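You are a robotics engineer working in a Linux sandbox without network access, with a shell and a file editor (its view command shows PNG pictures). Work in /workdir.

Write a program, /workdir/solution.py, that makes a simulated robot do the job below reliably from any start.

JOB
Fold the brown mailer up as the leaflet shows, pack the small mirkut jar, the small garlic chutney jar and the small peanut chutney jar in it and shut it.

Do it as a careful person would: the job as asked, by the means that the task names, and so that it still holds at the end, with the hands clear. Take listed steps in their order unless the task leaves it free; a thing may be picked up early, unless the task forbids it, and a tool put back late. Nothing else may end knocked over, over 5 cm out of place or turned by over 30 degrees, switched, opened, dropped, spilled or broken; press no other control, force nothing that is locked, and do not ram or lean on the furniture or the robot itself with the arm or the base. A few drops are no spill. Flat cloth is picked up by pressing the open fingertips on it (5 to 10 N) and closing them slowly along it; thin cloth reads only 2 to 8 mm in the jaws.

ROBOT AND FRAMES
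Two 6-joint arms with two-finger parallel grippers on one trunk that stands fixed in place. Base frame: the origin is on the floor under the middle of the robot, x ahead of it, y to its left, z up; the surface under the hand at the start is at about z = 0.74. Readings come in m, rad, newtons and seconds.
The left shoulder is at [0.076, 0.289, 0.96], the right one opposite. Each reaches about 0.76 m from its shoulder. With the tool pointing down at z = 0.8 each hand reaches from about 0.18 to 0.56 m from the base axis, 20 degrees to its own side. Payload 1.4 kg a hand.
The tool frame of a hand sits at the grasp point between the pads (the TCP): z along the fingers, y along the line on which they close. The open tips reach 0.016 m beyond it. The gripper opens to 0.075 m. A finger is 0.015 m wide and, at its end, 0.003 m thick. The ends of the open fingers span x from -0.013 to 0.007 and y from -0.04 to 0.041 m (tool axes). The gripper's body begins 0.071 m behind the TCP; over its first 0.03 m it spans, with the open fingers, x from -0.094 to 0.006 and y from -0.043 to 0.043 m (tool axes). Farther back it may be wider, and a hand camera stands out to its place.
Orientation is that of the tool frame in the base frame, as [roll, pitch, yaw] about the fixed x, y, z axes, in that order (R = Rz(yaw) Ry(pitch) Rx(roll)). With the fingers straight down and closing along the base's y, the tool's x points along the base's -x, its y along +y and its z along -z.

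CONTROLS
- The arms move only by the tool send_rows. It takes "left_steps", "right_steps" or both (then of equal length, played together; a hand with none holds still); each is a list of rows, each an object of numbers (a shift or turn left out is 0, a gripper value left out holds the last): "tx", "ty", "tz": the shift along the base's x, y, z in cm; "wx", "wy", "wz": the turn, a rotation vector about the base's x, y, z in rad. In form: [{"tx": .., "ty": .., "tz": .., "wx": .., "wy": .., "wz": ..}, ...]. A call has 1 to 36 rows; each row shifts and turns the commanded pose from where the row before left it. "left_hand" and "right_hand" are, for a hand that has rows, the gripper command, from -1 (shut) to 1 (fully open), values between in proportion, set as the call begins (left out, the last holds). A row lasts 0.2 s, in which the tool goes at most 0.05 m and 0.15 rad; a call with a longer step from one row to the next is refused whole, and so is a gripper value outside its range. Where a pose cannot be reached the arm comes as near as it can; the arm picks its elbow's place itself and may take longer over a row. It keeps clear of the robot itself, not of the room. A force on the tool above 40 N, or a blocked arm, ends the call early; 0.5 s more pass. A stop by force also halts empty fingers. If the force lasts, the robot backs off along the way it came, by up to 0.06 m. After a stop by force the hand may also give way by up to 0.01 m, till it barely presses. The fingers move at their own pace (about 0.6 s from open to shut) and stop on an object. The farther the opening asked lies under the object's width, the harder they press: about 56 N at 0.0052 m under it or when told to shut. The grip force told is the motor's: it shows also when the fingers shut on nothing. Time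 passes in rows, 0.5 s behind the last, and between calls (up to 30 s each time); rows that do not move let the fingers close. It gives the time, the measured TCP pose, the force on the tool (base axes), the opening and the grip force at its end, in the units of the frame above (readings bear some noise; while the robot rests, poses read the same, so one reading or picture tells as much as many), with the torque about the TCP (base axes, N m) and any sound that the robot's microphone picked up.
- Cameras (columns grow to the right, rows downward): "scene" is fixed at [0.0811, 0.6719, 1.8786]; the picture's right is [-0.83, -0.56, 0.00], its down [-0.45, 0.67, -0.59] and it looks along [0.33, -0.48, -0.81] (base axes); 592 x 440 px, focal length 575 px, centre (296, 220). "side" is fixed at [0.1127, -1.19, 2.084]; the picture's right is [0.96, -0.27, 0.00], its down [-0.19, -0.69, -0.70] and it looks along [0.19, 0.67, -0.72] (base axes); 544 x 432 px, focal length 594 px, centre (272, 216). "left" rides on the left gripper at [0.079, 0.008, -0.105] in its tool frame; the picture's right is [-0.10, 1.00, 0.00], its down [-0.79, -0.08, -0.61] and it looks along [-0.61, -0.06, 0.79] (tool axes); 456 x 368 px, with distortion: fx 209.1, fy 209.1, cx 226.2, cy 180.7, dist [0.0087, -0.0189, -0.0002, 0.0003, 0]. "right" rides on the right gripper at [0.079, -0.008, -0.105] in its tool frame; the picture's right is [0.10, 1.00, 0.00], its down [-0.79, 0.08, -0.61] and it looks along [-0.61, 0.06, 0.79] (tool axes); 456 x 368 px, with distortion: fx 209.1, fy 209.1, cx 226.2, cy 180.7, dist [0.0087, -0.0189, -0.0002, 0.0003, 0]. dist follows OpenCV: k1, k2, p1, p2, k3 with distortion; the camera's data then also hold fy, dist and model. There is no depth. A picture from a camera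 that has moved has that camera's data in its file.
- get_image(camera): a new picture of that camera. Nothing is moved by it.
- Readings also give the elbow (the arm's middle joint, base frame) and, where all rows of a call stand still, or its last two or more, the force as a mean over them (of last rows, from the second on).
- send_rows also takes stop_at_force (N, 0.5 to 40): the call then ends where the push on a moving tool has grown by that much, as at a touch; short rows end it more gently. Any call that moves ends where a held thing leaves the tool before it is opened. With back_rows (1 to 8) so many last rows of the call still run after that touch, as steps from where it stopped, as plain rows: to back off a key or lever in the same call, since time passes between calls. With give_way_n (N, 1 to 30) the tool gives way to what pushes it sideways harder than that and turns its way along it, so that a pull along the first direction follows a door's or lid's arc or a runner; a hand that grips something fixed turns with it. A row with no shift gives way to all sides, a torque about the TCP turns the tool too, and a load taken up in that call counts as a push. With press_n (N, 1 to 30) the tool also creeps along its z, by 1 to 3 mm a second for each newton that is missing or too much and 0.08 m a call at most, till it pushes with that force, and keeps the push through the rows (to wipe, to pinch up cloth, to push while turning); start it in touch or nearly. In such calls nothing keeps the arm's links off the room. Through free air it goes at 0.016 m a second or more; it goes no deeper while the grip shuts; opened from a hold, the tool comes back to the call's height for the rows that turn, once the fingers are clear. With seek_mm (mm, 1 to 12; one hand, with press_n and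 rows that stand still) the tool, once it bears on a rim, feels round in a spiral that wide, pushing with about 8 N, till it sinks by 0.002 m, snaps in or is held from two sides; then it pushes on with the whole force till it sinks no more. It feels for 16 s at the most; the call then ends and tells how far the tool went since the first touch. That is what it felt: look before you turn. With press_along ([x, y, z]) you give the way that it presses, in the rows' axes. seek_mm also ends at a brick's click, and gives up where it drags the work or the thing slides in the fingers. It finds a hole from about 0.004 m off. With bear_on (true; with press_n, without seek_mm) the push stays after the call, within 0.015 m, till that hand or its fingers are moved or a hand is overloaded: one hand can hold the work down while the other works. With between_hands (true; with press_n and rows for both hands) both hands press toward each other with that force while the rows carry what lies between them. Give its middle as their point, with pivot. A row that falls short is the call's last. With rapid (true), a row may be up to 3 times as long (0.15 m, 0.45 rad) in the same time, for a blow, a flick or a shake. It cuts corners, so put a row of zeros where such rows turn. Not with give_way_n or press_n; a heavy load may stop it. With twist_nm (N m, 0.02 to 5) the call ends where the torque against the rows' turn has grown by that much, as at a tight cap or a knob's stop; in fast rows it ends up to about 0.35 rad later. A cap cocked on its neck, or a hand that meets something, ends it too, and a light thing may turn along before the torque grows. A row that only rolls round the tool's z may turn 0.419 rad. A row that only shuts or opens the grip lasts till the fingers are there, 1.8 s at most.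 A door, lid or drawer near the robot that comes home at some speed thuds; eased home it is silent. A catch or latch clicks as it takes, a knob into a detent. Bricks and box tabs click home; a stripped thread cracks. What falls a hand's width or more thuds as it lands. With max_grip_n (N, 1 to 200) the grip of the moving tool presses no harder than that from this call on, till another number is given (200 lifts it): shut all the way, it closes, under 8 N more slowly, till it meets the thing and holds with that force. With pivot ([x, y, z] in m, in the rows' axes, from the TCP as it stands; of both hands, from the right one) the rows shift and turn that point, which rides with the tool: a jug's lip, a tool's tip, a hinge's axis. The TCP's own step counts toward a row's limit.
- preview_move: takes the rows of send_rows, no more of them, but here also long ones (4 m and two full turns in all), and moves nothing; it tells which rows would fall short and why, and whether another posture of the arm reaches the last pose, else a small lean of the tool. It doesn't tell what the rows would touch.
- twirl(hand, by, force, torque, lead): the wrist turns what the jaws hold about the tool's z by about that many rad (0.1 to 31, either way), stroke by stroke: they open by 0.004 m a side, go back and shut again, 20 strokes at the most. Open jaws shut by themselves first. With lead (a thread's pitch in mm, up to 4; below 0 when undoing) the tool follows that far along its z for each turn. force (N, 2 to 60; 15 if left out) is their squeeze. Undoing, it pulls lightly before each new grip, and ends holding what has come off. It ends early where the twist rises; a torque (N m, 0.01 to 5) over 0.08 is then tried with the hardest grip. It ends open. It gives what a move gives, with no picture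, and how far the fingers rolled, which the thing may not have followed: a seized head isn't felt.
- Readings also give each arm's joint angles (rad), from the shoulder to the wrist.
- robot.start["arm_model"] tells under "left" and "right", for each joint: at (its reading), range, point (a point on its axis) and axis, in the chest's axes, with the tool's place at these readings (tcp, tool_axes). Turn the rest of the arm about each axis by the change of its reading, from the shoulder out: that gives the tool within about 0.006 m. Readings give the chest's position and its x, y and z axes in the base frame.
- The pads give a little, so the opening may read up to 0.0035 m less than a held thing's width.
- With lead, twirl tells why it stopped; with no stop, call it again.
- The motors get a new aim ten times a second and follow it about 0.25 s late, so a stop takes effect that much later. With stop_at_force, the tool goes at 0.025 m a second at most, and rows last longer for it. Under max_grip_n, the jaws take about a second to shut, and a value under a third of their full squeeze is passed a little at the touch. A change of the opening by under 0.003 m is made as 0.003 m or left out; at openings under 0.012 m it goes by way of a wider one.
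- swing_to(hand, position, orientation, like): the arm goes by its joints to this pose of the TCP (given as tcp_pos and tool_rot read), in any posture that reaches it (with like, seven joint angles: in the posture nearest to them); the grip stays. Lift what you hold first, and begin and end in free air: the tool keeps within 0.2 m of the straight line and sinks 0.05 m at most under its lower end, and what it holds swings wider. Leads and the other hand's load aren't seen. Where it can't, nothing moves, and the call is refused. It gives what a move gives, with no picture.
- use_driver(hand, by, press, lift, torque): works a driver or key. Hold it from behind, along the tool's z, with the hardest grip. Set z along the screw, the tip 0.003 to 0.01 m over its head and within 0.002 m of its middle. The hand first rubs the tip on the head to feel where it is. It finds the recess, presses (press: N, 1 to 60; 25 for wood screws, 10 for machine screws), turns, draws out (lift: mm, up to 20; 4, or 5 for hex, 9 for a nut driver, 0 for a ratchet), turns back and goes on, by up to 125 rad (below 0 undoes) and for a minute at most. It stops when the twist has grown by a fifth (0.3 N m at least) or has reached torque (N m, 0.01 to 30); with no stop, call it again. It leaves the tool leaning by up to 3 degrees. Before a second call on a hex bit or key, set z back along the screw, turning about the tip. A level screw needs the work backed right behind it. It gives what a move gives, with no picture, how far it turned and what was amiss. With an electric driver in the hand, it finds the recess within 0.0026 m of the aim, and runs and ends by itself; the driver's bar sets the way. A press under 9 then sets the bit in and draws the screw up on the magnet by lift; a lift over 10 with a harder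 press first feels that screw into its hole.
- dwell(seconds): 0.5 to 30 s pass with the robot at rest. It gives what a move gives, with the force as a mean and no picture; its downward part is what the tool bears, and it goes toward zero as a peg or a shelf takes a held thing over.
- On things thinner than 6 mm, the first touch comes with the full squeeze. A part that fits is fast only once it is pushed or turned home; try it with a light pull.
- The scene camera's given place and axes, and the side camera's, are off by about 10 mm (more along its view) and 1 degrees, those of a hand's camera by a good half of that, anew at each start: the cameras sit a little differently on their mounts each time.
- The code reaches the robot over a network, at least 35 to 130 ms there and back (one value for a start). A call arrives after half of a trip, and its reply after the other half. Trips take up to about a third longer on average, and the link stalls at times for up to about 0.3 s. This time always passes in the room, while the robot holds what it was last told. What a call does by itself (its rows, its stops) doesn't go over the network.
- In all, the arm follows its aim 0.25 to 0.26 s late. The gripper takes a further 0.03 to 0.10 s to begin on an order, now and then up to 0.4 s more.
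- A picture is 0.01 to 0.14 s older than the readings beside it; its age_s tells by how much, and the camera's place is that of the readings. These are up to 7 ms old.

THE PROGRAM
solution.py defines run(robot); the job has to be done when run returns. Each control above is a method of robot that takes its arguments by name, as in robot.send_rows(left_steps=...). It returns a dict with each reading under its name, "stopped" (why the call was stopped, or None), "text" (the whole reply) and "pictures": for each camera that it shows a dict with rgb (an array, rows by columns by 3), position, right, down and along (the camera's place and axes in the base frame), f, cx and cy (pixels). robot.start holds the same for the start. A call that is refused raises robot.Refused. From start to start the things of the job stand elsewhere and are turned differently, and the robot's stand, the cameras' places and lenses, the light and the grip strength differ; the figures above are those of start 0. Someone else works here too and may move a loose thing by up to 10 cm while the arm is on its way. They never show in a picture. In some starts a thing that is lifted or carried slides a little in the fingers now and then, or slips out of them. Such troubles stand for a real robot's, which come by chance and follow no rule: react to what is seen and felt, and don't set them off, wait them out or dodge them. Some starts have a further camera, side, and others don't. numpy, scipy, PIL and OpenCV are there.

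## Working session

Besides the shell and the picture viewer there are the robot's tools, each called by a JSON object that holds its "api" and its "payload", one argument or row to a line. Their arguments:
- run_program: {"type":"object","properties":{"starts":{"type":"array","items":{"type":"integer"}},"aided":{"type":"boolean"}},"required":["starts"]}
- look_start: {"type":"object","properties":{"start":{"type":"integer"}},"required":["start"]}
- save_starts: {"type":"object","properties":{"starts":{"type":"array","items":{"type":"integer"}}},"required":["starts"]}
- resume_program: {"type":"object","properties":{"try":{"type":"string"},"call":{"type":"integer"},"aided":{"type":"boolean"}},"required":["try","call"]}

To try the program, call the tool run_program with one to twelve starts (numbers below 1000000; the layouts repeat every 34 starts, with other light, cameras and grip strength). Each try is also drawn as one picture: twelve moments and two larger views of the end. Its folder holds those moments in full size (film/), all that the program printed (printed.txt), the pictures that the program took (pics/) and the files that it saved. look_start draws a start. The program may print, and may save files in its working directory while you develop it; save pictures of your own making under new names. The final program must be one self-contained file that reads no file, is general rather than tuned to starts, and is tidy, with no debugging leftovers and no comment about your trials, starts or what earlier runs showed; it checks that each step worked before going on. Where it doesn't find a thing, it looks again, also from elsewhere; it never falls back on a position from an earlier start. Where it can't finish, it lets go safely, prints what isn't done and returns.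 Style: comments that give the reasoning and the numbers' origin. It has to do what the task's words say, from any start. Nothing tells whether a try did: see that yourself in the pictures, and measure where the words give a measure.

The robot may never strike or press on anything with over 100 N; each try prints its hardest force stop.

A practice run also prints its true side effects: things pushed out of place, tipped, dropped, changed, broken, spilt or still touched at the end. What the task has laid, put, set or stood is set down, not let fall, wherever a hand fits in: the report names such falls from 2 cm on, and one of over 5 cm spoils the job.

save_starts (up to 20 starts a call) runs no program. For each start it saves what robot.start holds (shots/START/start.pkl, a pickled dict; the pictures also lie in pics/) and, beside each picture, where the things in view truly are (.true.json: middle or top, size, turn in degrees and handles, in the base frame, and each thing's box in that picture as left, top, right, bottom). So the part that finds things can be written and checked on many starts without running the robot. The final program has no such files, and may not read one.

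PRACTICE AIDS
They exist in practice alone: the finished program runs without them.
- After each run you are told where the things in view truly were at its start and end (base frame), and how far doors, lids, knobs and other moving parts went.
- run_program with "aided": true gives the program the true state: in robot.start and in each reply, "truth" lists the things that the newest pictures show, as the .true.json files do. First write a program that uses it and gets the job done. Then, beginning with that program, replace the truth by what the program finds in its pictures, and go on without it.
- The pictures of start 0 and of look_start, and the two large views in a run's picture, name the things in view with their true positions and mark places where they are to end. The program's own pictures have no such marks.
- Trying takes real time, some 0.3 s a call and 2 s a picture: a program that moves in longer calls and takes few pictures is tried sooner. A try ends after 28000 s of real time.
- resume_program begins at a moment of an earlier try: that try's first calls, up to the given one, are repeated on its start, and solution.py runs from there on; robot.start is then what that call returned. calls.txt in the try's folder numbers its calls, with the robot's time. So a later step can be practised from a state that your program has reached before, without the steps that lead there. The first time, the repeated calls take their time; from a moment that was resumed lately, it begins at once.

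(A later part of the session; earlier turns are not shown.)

```bash
cd /workdir; cat src/a_base.py src/b_mailer.py src/d_arm.py
```

```text
"""Fold a flat roll-end mailer, pack three jars in it and shut it.

Lengths are in metres unless a name or comment says mm; angles that describe the
mailer or the lean of a hand are in degrees. Poses are 4 x 4 matrices.
"""
import re

import cv2
import numpy as np
from scipy.optimize import least_squares
from scipy.spatial.transform import Rotation

X, Y, Z = np.eye(3)
TABLE = 0.74      # height of the work surface
ROW = 0.2         # seconds that a row of send_rows lasts
MAX_GAP = 0.075   # the gripper's full opening
TIP = 0.016       # the fingertips reach this far beyond the TCP


class Unfinished(Exception):
    """A step could not be done; the text says which."""


class Blocked(Unfinished):
    """A motion could not be made or was cut short."""


# ---------------------------------------------------------------- geometry

def unit(v):
    v = np.asarray(v, float)
    return v / np.linalg.norm(v, axis=-1, keepdims=True)


def exp(w):
    """Rotation matrix of a rotation vector."""
    return cv2.Rodrigues(np.asarray(w, float))[0]


def log(R):
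    """Rotation vector of a rotation matrix."""
    return Rotation.from_matrix(R[:3, :3]).as_rotvec()


def turn(axis, degrees):
    return exp(np.asarray(axis, float) * np.radians(degrees))


def pose(R=np.eye(3), p=(0, 0, 0)):
    T = np.eye(4)
    T[:3, :3], T[:3, 3] = R, p
    return T


def inverse(T):
    return pose(T[:3, :3].T, -T[:3, :3].T @ T[:3, 3])


def apply(T, points):
    return np.asarray(points, float) @ T[:3, :3].T + T[:3, 3]


def about(point, R):
    """The motion that turns by R about a point."""
    return pose(R, point - R @ point)


def nudged(T, x):
    """T shifted by x[:3] and turned in place by x[3:]."""
    return pose(exp(x[3:6]) @ T[:3, :3], T[:3, 3] + x[:3])


def offset(A, B):
    """The six numbers by which B has to be nudged to become A."""
    return np.r_[A[:3, 3] - B[:3, 3], log(A[:3, :3] @ B[:3, :3].T)]


def on_table(x, y, yaw):
    return pose(turn(Z, yaw), (x, y, TABLE))


def yaw_of(T):
    return np.degrees(np.arctan2(T[1, 0], T[0, 0]))


def mm(*v):
    return np.array(v, float) / 1000


def cs(degrees):
    return np.cos(np.radians(degrees)), np.sin(np.radians(degrees))


def raised(T, height):
    return pose(p=mm(0, 0, height)) @ T


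def ramp(v, low, high):
    return np.clip((v - low) / (high - low), 0, 1)


def jacobian(f, x, r):
    return np.column_stack([(f(x + 1e-5 * e) - r) / 1e-5 for e in np.eye(len(x))])


# ---------------------------------------------------------------- the mailer
# The mailer's frame has its origin under the middle of the bottom panel, x toward the
# lid, y to the left. All figures are the die-cut's dimensions in mm, as it lies flat.

CARD = 0.003  # thickness


class Panel:
    def __init__(self, parent, crease, outward, outline):
        self.parent = parent
        self.crease = mm(*crease, 1.5)       # creases run in the card's middle plane
        self.outward = np.asarray(outward, float)
        self.axis = np.cross(outward, Z)     # a positive angle folds the panel up
        self.outline = np.array([mm(x, y, 1.5) for x, y in outline])


def cut_panels():
    def whole(half):
        return half + [(x, -y) for x, y in half[::-1]]

    panels = {
        'bottom': Panel(None, (0, 0), X, whole([(-56.5, 98.2), (56.5, 98.2)])),
        'front': Panel('bottom', (-56.5, 0), -X,
                       whole([(-113, 4), (-116, 8), (-123.5, 11.5), (-123.5, 95), (-56.5, 95)])),
        'back': Panel('bottom', (56.5, 0), X, whole([(56.5, 95), (123.5, 95)])),
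        'lid': Panel('back', (123.5, 0), X, whole([(123.5, 87.7), (234, 87.7)])),
        'tuck': Panel('lid', (234, 0), X, whole([(234, 83), (276, 83), (285, 80), (292.5, 73.5), (296, 63)])),
    }
    ear = [(60.5, 95), (60.5, 144), (64, 147.5), (106, 147.5), (119.8, 123), (121.7, 95)]
    wing = [(127, 87.7), (131, 104), (140, 119), (155, 133), (174, 145.5), (208, 145.5), (228, 87.7)]
    for side, s in (('left', 1), ('right', -1)):
        for name, parent, crease, outline in (
                ('front ear', 'front', 95, [(-x, y) for x, y in ear]),
                ('back ear', 'back', 95, ear),
                ('outer', 'bottom', 98.2, [(-58, 98.2), (-58, 165.5), (58, 165.5), (58, 98.2)]),
                ('rim', side + ' outer', 165.3, [(-54, 165.3), (-54, 172), (54, 172), (54, 165.3)]),
                ('inner', side + ' rim', 172, [(-54, 172), (-51, 237), (51, 237), (54, 172)]),
                ('wing', 'lid', 87.7, wing)):
            panels[f'{side} {name}'] = Panel(parent, (0, s * crease), s * Y, [(x, s * y) for x, y in outline])
    return panels


PANELS = cut_panels()


def fold(angles):
    """For each panel, the motion from its flat place to its folded one."""
    # The angle of the bottom is its tilt: a half-folded mailer may lie on its back wall.
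    frames = {'bottom': about(PANELS['back'].crease, turn(Y, angles.get('bottom', 0)))}
    for name, panel in PANELS.items():
        if panel.parent:
            frames[name] = frames[panel.parent] @ about(panel.crease, turn(panel.axis, angles.get(name, 0)))
    return frames


def faces(box, angles):
    """The mailer's panels as polygons in the room."""
    frames = fold(angles)
    return [apply(box @ frames[name], panel.outline) for name, panel in PANELS.items()]


def panel_map():
    """The flat blank at one cell a mm, from -300 mm on: the number of the panel there, or -1."""
    canvas = np.full((600, 600), -1, 'i')
    for number, panel in enumerate(PANELS.values()):
        cv2.fillPoly(canvas, [np.round(16000 * panel.outline[:, :2] + 4800).astype('i')], number, shift=4)
    return canvas


PANEL_MAP = panel_map()


def panel_at(points):
    i, j = np.clip(1000 * np.moveaxis(points[..., :2], -1, 0) + 300.5, 0, 599).astype('i')
    return PANEL_MAP[j, i]


class Borders:
    """Points along the borders of the flat blank's panels, each standing for `lengths` of border."""

    def __init__(self, step=0.005):
        rows = []
        for number, panel in enumerate(PANELS.values()):
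            sense = np.sign(cv2.contourArea(panel.outline[:, :2].astype('f'), True))
            for a, b in zip(panel.outline, np.roll(panel.outline, -1, 0)):
                n = max(1, int(np.linalg.norm(b - a) / step))
                normal = sense * unit(np.cross(b - a, Z))
                for t in (np.arange(n) + 0.5) / n:
                    point = a + t * (b - a)
                    near, far = panel_at(point + np.outer((0.0015, 0.006), normal))
                    if near < number:  # a crease belongs to the panel that it carries
                        # Slits narrower than 6 mm show no clean table colour.
                        rows.append((point, normal, (b - a) / n, number, near >= 0, max(near, far) < 0))
        self.points, self.normals, self.pieces, self.owners, self.creases, self.open = map(np.array, zip(*rows))


BORDERS = Borders()
EDGE_POINTS, EDGE_NORMALS = BORDERS.points[BORDERS.open], BORDERS.normals[BORDERS.open]


# ---------------------------------------------------------------- arms

# The corners of a hand, in its tool frame: tips, gripper body, camera and wrist.
HAND_CORNERS = np.array([mm(x, s * y, z) for s in (1, -1) for x, y, z in (
    (0, 41, 16), (6, 62, -64), (-94, 62, -64), (6, 45, -101), (-94, 45, -101), (98, 20, -97), (98, 20, -124),
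    (-10, 34, -255), (-78, 34, -255))])


def over_deck(T):
    """How far a hand at T stays from the robot's deck, which fills x < 0.15 and z < 0.845."""
    return (apply(T, HAND_CORNERS)[:, ::2] - [0.15, 0.845]).max(1).min()


def off_deck(T, margin):
    """T, tipped forward about its fingertips until it keeps `margin` from the deck; by 20 degrees at most."""
    for degrees in range(21):
        tipped = about(apply(T, TIP * Z), turn(Y, degrees)) @ T
        if over_deck(tipped) >= margin:
            break
    return tipped


class Arm:
    """One arm's kinematics, with the errors of its readings.

    The readings come from the motors. The true tool pose follows from them by an offset
    in each joint and a small shift of the arm's foot; both are fitted to pictures.
    """
    JOINTS = [0, 1, 3, 4, 5, 6]  # the third of the seven readings is a fixed link
    STIFFNESS = np.array([75, 75, 80, 10, 10.5, 5])  # N m per radian that a joint trails its command

    def __init__(self, side, start):
        model, chest = start['arm_model'][side], np.array(start['chest position'])
        self.side = side
        self.rest = np.array(model['at'])[self.JOINTS]
        self.limits = np.array(model['range'])[self.JOINTS]
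        self.limits[2, 0] = 0.35  # the elbow is straight at 0.24 rad: stay on this side of that
        self.pivots = np.array(model['point'])[self.JOINTS] + chest
        self.axes = unit(np.array(model['axis'])[self.JOINTS])
        self.rest_tool = pose(Rotation.from_matrix(np.array(model['tool_axes']).T).as_matrix(),
                              model['tcp'] + chest)
        self.errors = np.zeros(12)
        self.sightings = []
        self.read(start)
        self.mount = inverse(self.reading) @ given_pose(start['pictures'][side])
        self.resync()
        self.lost = False

    def read(self, reply):
        def get(name):
            return np.array(reply[f'{self.side}_{name}'])
        self.reading = pose(Rotation.from_euler('xyz', get('tool_rot')).as_matrix(), get('tcp_pos'))
        self.q = get('joint angles')[self.JOINTS]
        self.gap = float(get('finger_gap'))
        self.force = get('ft_force')

    def resync(self):
        """Take the arm's place as its command, as the robot does after a stop."""
        self.command, self.command_q = self.reading, self.q
        self.lost = True  # the robot's own command may be a centimetre from this
        self.load = np.zeros(3)  # the force at the fingertips that the commands make up for
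        self.lead = np.zeros(6)  # how far the joints' commands run ahead for it

    def take_up(self, most):
        """Make up for the present effort in the commands to come, up to `most` newtons."""
        effort = self.effort
        self.load = effort * min(1, most / (np.linalg.norm(effort) + 1e-9))

    def chain(self, q):
        """Tool pose, and each joint's pivot and axis, at these joint angles."""
        T, pivots, axes = np.eye(4), [], []
        for pivot, axis, angle in zip(self.pivots, self.axes, q - self.rest):
            pivots.append(T[:3, :3] @ pivot + T[:3, 3])
            axes.append(T[:3, :3] @ axis)
            T = T @ about(pivot, exp(axis * angle))
        return T @ self.rest_tool, np.array(pivots), np.array(axes)

    def solve(self, T, q, limits):
        """Joint angles near q for the tool pose T, and by how much they miss it (m)."""
        best, damping = None, 2e-5
        for _ in range(40):
            now, pivots, axes = self.chain(q)
            miss = offset(T, now) * [1, 1, 1, 0.2, 0.2, 0.2]  # a radian counts as 0.2 m
            if best is None or np.linalg.norm(miss) < np.linalg.norm(best[1]):
                best = (q, miss, np.vstack([np.cross(axes, now[:3, 3] - pivots).T, 0.2 * axes.T]))
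                damping = max(2e-5, damping / 3)
            else:
                damping *= 8
            q, miss, J = best
            if np.linalg.norm(miss) < 2e-5 or damping > 1:
                break
            # A joint that would run on into its limit takes no part in the step.
            pull = J.T @ miss
            J = J * ~((q <= limits[:, 0]) & (pull < 0) | (q >= limits[:, 1]) & (pull > 0))
            step = J.T @ np.linalg.solve(J @ J.T + damping * np.eye(6), miss)
            q = np.clip(q + step * min(1, 0.4 / (np.abs(step).max() + 1e-9)), *limits.T)
        return best[0], np.linalg.norm(best[1])

    def foot(self, errors):
        return pose(p=errors[6:9]) @ about(self.pivots[0], exp(errors[9:]))

    def true(self, reading, q, errors=None):
        errors = self.errors if errors is None else errors
        return self.foot(errors) @ self.chain(q + errors[:6])[0] @ inverse(self.chain(q)[0]) @ reading

    @property
    def tool(self):
        """Where the tool truly is."""
        return self.true(self.reading, self.q)

    @property
    def aim(self):
        """Where the tool is meant to be."""
        q = self.command_q - self.lead
        return self.true(self.chain(q)[0] @ inverse(self.chain(self.command_q)[0]) @ self.command, q)

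    def levers(self, q, at=(0, 0, TIP)):
        """Each joint's torque for a newton along each axis at the tool point `at`."""
        T, pivots, axes = self.chain(q + self.errors[:6])
        return np.cross(axes, apply(T, at) - pivots)

    def force_for(self, shift):
        """The force at the fingertips that moves them by this much in the soft joints."""
        levers = self.levers(self.q)
        # At full stretch the arm is rigid one way; 2000 N/m bounds the answer there.
        return np.linalg.solve(levers.T @ (levers / self.STIFFNESS[:, None]) + np.eye(3) / 2000, shift)

    @property
    def lag(self):
        """From the fingertips to where they are meant to be."""
        return apply(self.aim, TIP * Z) - apply(self.tool, TIP * Z)

    @property
    def effort(self):
        """The force that the fingertips exert, as the joints' give shows it."""
        return self.load + self.force_for(self.lag)

    def joints_for(self, T, q):
        """The joints' command near q that truly gives T, and the miss if T is out of reach."""
        offsets = self.errors[:6]
        q, miss = self.solve(inverse(self.foot(self.errors)) @ T, q + offsets, self.limits + offsets[:, None] + [0.02, -0.02])
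        return q - offsets, miss

    def spared(self, q, care):
        """The command q, with more room to the joints' limits and the deck the greater the care (0 to 2)."""
        limits = self.limits + (0.01 + 0.04 * care) * np.array([1, -1])
        q = np.clip(q, *limits.T)
        return self.solve(off_deck(self.chain(q)[0], 0.008 + 0.011 * care), q, limits)[0] if care else q

    def sweep(self, T, first, last, n):
        """Commands (pose and joint angles) that lead from T and `first` to `last` in n even steps."""
        slip = offset(T, self.chain(first)[0])  # after a stop, the two differ by the model's error
        return [(nudged(self.chain(q)[0], slip * (1 - k / n)), q) for k, q in enumerate(np.linspace(first, last, n + 1))]

    def posture(self, T):
        """Joint angles for T with the elbow up, from no matter where, and the miss."""
        reach = T[:3, 3] - 0.2 * T[:3, 2] - self.pivots[0]
        tries = []
        for roll in (0, 1.5, -1.5):
            q = np.array([-np.arctan2(reach[1], reach[0]) * -self.axes[0, 2], 0.8, 1.5, 0.5, np.pi / 2, roll])
            tries.append(self.joints_for(T, q))
            if tries[-1][1] < 1e-4:
                break
        return min(tries, key=lambda t: t[1])

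    def ease(self, T):
        """How far the joints stay from their limits at T (rad); below 0 if it is out of reach."""
        if over_deck(T) < 0.015:
            return -1
        q, miss = self.posture(T)
        return -1 - miss if miss > 0.001 else np.minimum(q - self.limits[:, 0], self.limits[:, 1] - q).min()

    def bearing(self, point):
        """The heading from the arm's foot to a point."""
        return np.degrees(np.arctan2(*(point - self.pivots[0])[1::-1]))

    def pushing(self, T, force, at=(0, 0, TIP)):
        """The pose to aim for so that the tool, held up at T, pushes with this force at its point `at`."""
        q, _ = self.posture(T)
        ahead = q + self.levers(q, at) @ np.asarray(force, float) / self.STIFFNESS
        return self.true(self.chain(ahead)[0], ahead) @ inverse(self.true(self.chain(q)[0], q)) @ T

    def calibrate(self):
        """Fit the errors to the camera poses sighted so far; returns the largest miss at the fingertips."""
        # Expected sizes: 2 degrees a joint; 20 mm and 1 degree at the foot.
        expected = np.r_[[0.035] * 6, [0.02] * 3, 0.015, 0.015, 0.03]

        def misses(errors):
            return np.concatenate([weight @ offset(seen, self.true(reading, q, errors) @ self.mount)
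                                   for reading, q, seen, weight in self.sightings] + [errors / expected])
        self.errors = least_squares(misses, self.errors, loss='soft_l1', f_scale=2, x_scale=1e-2, xtol=1e-4).x
        return max(np.linalg.norm(offset(seen @ inverse(self.mount), self.true(reading, q))[:3])
                   for reading, q, seen, _ in self.sightings)


def hand(point, heading=0, lean=0, spin=0, at=(0, 0, TIP), side=0):
    """A tool pose that has the tool point `at` on `point`.

    The fingers point down, swung by `side` to the left of `heading` and by `lean` toward it. With spin 0 the camera
    trails and the fingers close across the heading; spin turns the tool about its own
    axis, anticlockwise as seen from above.
    """
    R = turn(Z, heading) @ turn(Y, -lean) @ turn(X, side) @ turn(Z, spin) @ np.diag([-1.0, 1.0, -1.0])
    return pose(R, np.asarray(point, float) - R @ np.asarray(at, float))


def blend(A, B, t):
    return nudged(A, t * offset(B, A))


def rows(plans):
    """The rows of send_rows that lead from each planned command to the next."""
    def row(a, b):
        step = offset(b[0], a[0]) * [100, 100, 100, 1, 1, 1]
        return dict(zip(('tx', 'ty', 'tz', 'wx', 'wy', 'wz'), np.round(step, 6).tolist()))
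    return {arm.side + '_steps': list(map(row, plan, plan[1:])) for arm, plan in plans.items()}


class Rig:
    """The robot, moved and seen in true coordinates."""
    carrying = False
    clicks = 0

    def __init__(self, robot):
        self.robot = robot
        self.arms = {side: Arm(side, robot.start) for side in ('left', 'right')}
        self.left, self.right = self.arms.values()
        self.fixed = {name: given_pose(picture) for name, picture in robot.start['pictures'].items()
                      if name not in self.arms}
        self.reply = robot.start

    def look(self, camera):
        picture = self.robot.get_image(camera=camera)['pictures'][camera]
        if camera in self.fixed:
            return View(picture, self.fixed[camera])
        arm = self.arms[camera]
        return View(picture, arm.tool @ arm.mount)

    def take(self, reply):
        self.reply = reply
        self.clicks += reply.get('heard', '').count('click')
        for arm in self.arms.values():
            arm.read(reply)

    def move(self, paths, speed=0.15, hold=0, gaps=None, **options):
        """Lead each arm of `paths` through its poses, in step."""
        paths = {arm: [path] if isinstance(path, np.ndarray) else list(path) for arm, path in paths.items()}
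        tracks = {arm: [arm.aim] for arm in paths}
        for k in range(max(1, *map(len, paths.values()))):
            legs = {arm: (tracks[arm][-1], path[k] if k < len(path) else tracks[arm][-1])
                    for arm, path in paths.items()}
            spans = np.array([offset(b, a) for a, b in legs.values()])
            # A row may turn 0.15 rad; slow moves also turn more slowly.
            n = max(np.linalg.norm(spans[:, :3], axis=1).max() / (speed * ROW),
                    np.linalg.norm(spans[:, 3:], axis=1).max() / min(0.135, 0.05 + speed))
            n = max(1, int(np.ceil(n - 0.01)))
            for arm, (a, b) in legs.items():
                tracks[arm] += [blend(a, b, (i + 1) / n) for i in range(n)]
        joints, leads = {}, {}
        for arm, track in tracks.items():
            q, joints[arm] = arm.command_q - arm.lead, []
            for T in track[1:]:
                q, miss = arm.joints_for(T, q)
                if miss > 0.02:
                    raise Blocked('a place is out of reach')
                leads[arm] = arm.levers(q) @ arm.load / arm.STIFFNESS
                joints[arm].append(q + leads[arm])
        plans = self.plan(joints, 0.049)
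        if plans is None:
            raise Blocked('an arm would meet the robot')
        for arm in paths:
            arm.lead = leads[arm]
        self.play(plans, hold, gaps or {}, options)

    def swing(self, goals, speed=0.25, hold=0, gaps=None):
        """Take each arm to its pose by turning its joints evenly; for free air only."""
        joints = {}
        for arm, T in goals.items():
            q, miss = arm.posture(T)
            if miss > 0.02:
                raise Blocked('a place is out of reach')
            joints[arm] = [q]
        plans = self.plan(joints, min(0.049, speed * ROW))
        for arm in goals:
            arm.load, arm.lead = np.zeros(3), np.zeros(6)
        if plans is None:  # leave the way to the robot
            for arm in goals:
                self.anchor(arm, arm.spared(joints[arm][0], 2))
            plans = {arm: [(arm.command, arm.command_q)] * 2 for arm in goals}
        self.play(plans, hold, gaps or {}, {})
        for arm in goals:
            if arm.lost:
                self.anchor(arm, arm.command_q)

    def anchor(self, arm, q):
        """Rows are relative, so an error in the command would stay for good. swing_to sets it outright."""
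        T = arm.chain(q)[0]
        try:
            self.take(self.robot.swing_to(hand=arm.side, position=T[:3, 3].tolist(), like=np.insert(q, 2, 0).tolist(),
                                          orientation=Rotation.from_matrix(T[:3, :3]).as_euler('xyz').tolist()))
        except self.robot.Refused as reason:
            raise Blocked(str(reason))
        arm.command, arm.command_q, arm.lost = T, q, False
        self.halted()

    def plan(self, joints, longest):
        """For each arm, its command row by row through these joint angles; None if the robot can't follow."""
        for care in range(3):
            plans = {arm: [(arm.command, arm.command_q)] for arm in joints}
            for goals in zip(*joints.values()):
                legs = {arm: (plans[arm][-1], arm.spared(q, care)) for arm, q in zip(joints, goals)}
                n, excess = 0, 2
                while excess > 1:  # as many rows as it takes to keep each within the limits of a row
                    n = max(n + 1, int(n * excess) - 1)
                    parts = {arm: arm.sweep(*first, last, n) for arm, (first, last) in legs.items()}
                    spans = np.array([offset(b[0], a[0]) for part in parts.values() for a, b in zip(part, part[1:])])
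                    excess = max(np.linalg.norm(spans[:, :3], axis=1).max() / longest,
                                 np.linalg.norm(spans[:, 3:], axis=1).max() / 0.148)
                for arm, part in parts.items():
                    plans[arm] += part[1:]
            # A row that falls short leaves the command where only the robot knows it, so ask first.
            picks = np.unique(np.linspace(0, len(plans[arm]) - 1, 37).round().astype(int))
            preview = self.robot.preview_move(**rows({arm: [plan[k] for k in picks] for arm, plan in plans.items()}))
            if 'fall short' not in preview['text']:
                return plans
        return None

    def halted(self):
        """Follow the robot in resetting the commands if the last call was cut short; says why it was."""
        reason = self.reply['stopped'] or ''
        short = [arm for arm in self.arms.values() if any(key.startswith(arm.side + ' hand out of') for key in self.reply)]
        for arm in self.arms.values() if reason else short:
            arm.resync()
        return reason or ('out of reach' if short else '')

    def play(self, plans, hold, gaps, options):
        """Send the planned rows and `hold` rows of rest, 36 a call."""
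        plans = {arm: plan + plan[-1:] * hold for arm, plan in plans.items()}
        while (length := len(next(iter(plans.values())))) > 1:
            hands = {arm.side + '_hand': float(np.clip(2 * gaps[arm] / MAX_GAP - 1, -1, 1)) for arm in plans if arm in gaps}
            self.take(self.robot.send_rows(**rows({arm: plan[:37] for arm, plan in plans.items()}), **hands, **options))
            idle = {arm: [(arm.command, arm.command_q)] * length for arm in self.arms.values()}
            reason, done = self.halted(), min(36, length - 1)
            if not reason:
                plans = {arm: plan[done:] for arm, plan in plans.items()}
                for arm, plan in plans.items():
                    arm.command, arm.command_q = plan[0]
            elif 'left the tool' in reason and not self.carrying:
                # Card that turns between the fingers counts as lost, which also takes the push off
                # the other hand. Lead both back to the plan.
                done = min(done, int(re.search(r'row (\d+)', reason).group(1)))
                plans = {arm: [(blend(arm.command, plan[done][0], t), plan[done][1]) for t in np.arange(5) / 5] + plan[done:]
                         for arm, plan in (idle | plans).items()}
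            else:
                raise Blocked('a hand was stopped: ' + reason)

    def grip(self, gaps, hold=3, **options):
        """Set the openings of these arms and wait for the fingers."""
        self.move({arm: [] for arm in gaps}, hold=hold, gaps=gaps, **options)

    def follow(self, paths, most, speed=0.1, gaps=None, **options):
        """As move, but after each pose the arms take up the load that held them back,
        up to `most` newtons, so that they keep to their paths under it."""
        paths = {arm: [path] if isinstance(path, np.ndarray) else list(path) for arm, path in paths.items()}
        for k in range(max(map(len, paths.values()))):
            self.move({arm: path[k:k + 1] for arm, path in paths.items()}, speed, gaps=gaps, **options)
            for arm in paths:
                arm.take_up(most)

    def settle(self, *arms, most=5, within=0.0015):
        """Bring the fingertips to where they are meant to be, with `most` newtons at most."""
        for _ in range(3):
            if max(np.linalg.norm(arm.lag) for arm in arms) < within:
                break
            for arm in arms:
                arm.take_up(most)
            self.move({arm: [] for arm in arms}, hold=1)

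    def dwell(self, seconds):
        self.take(self.robot.dwell(seconds=seconds))
```

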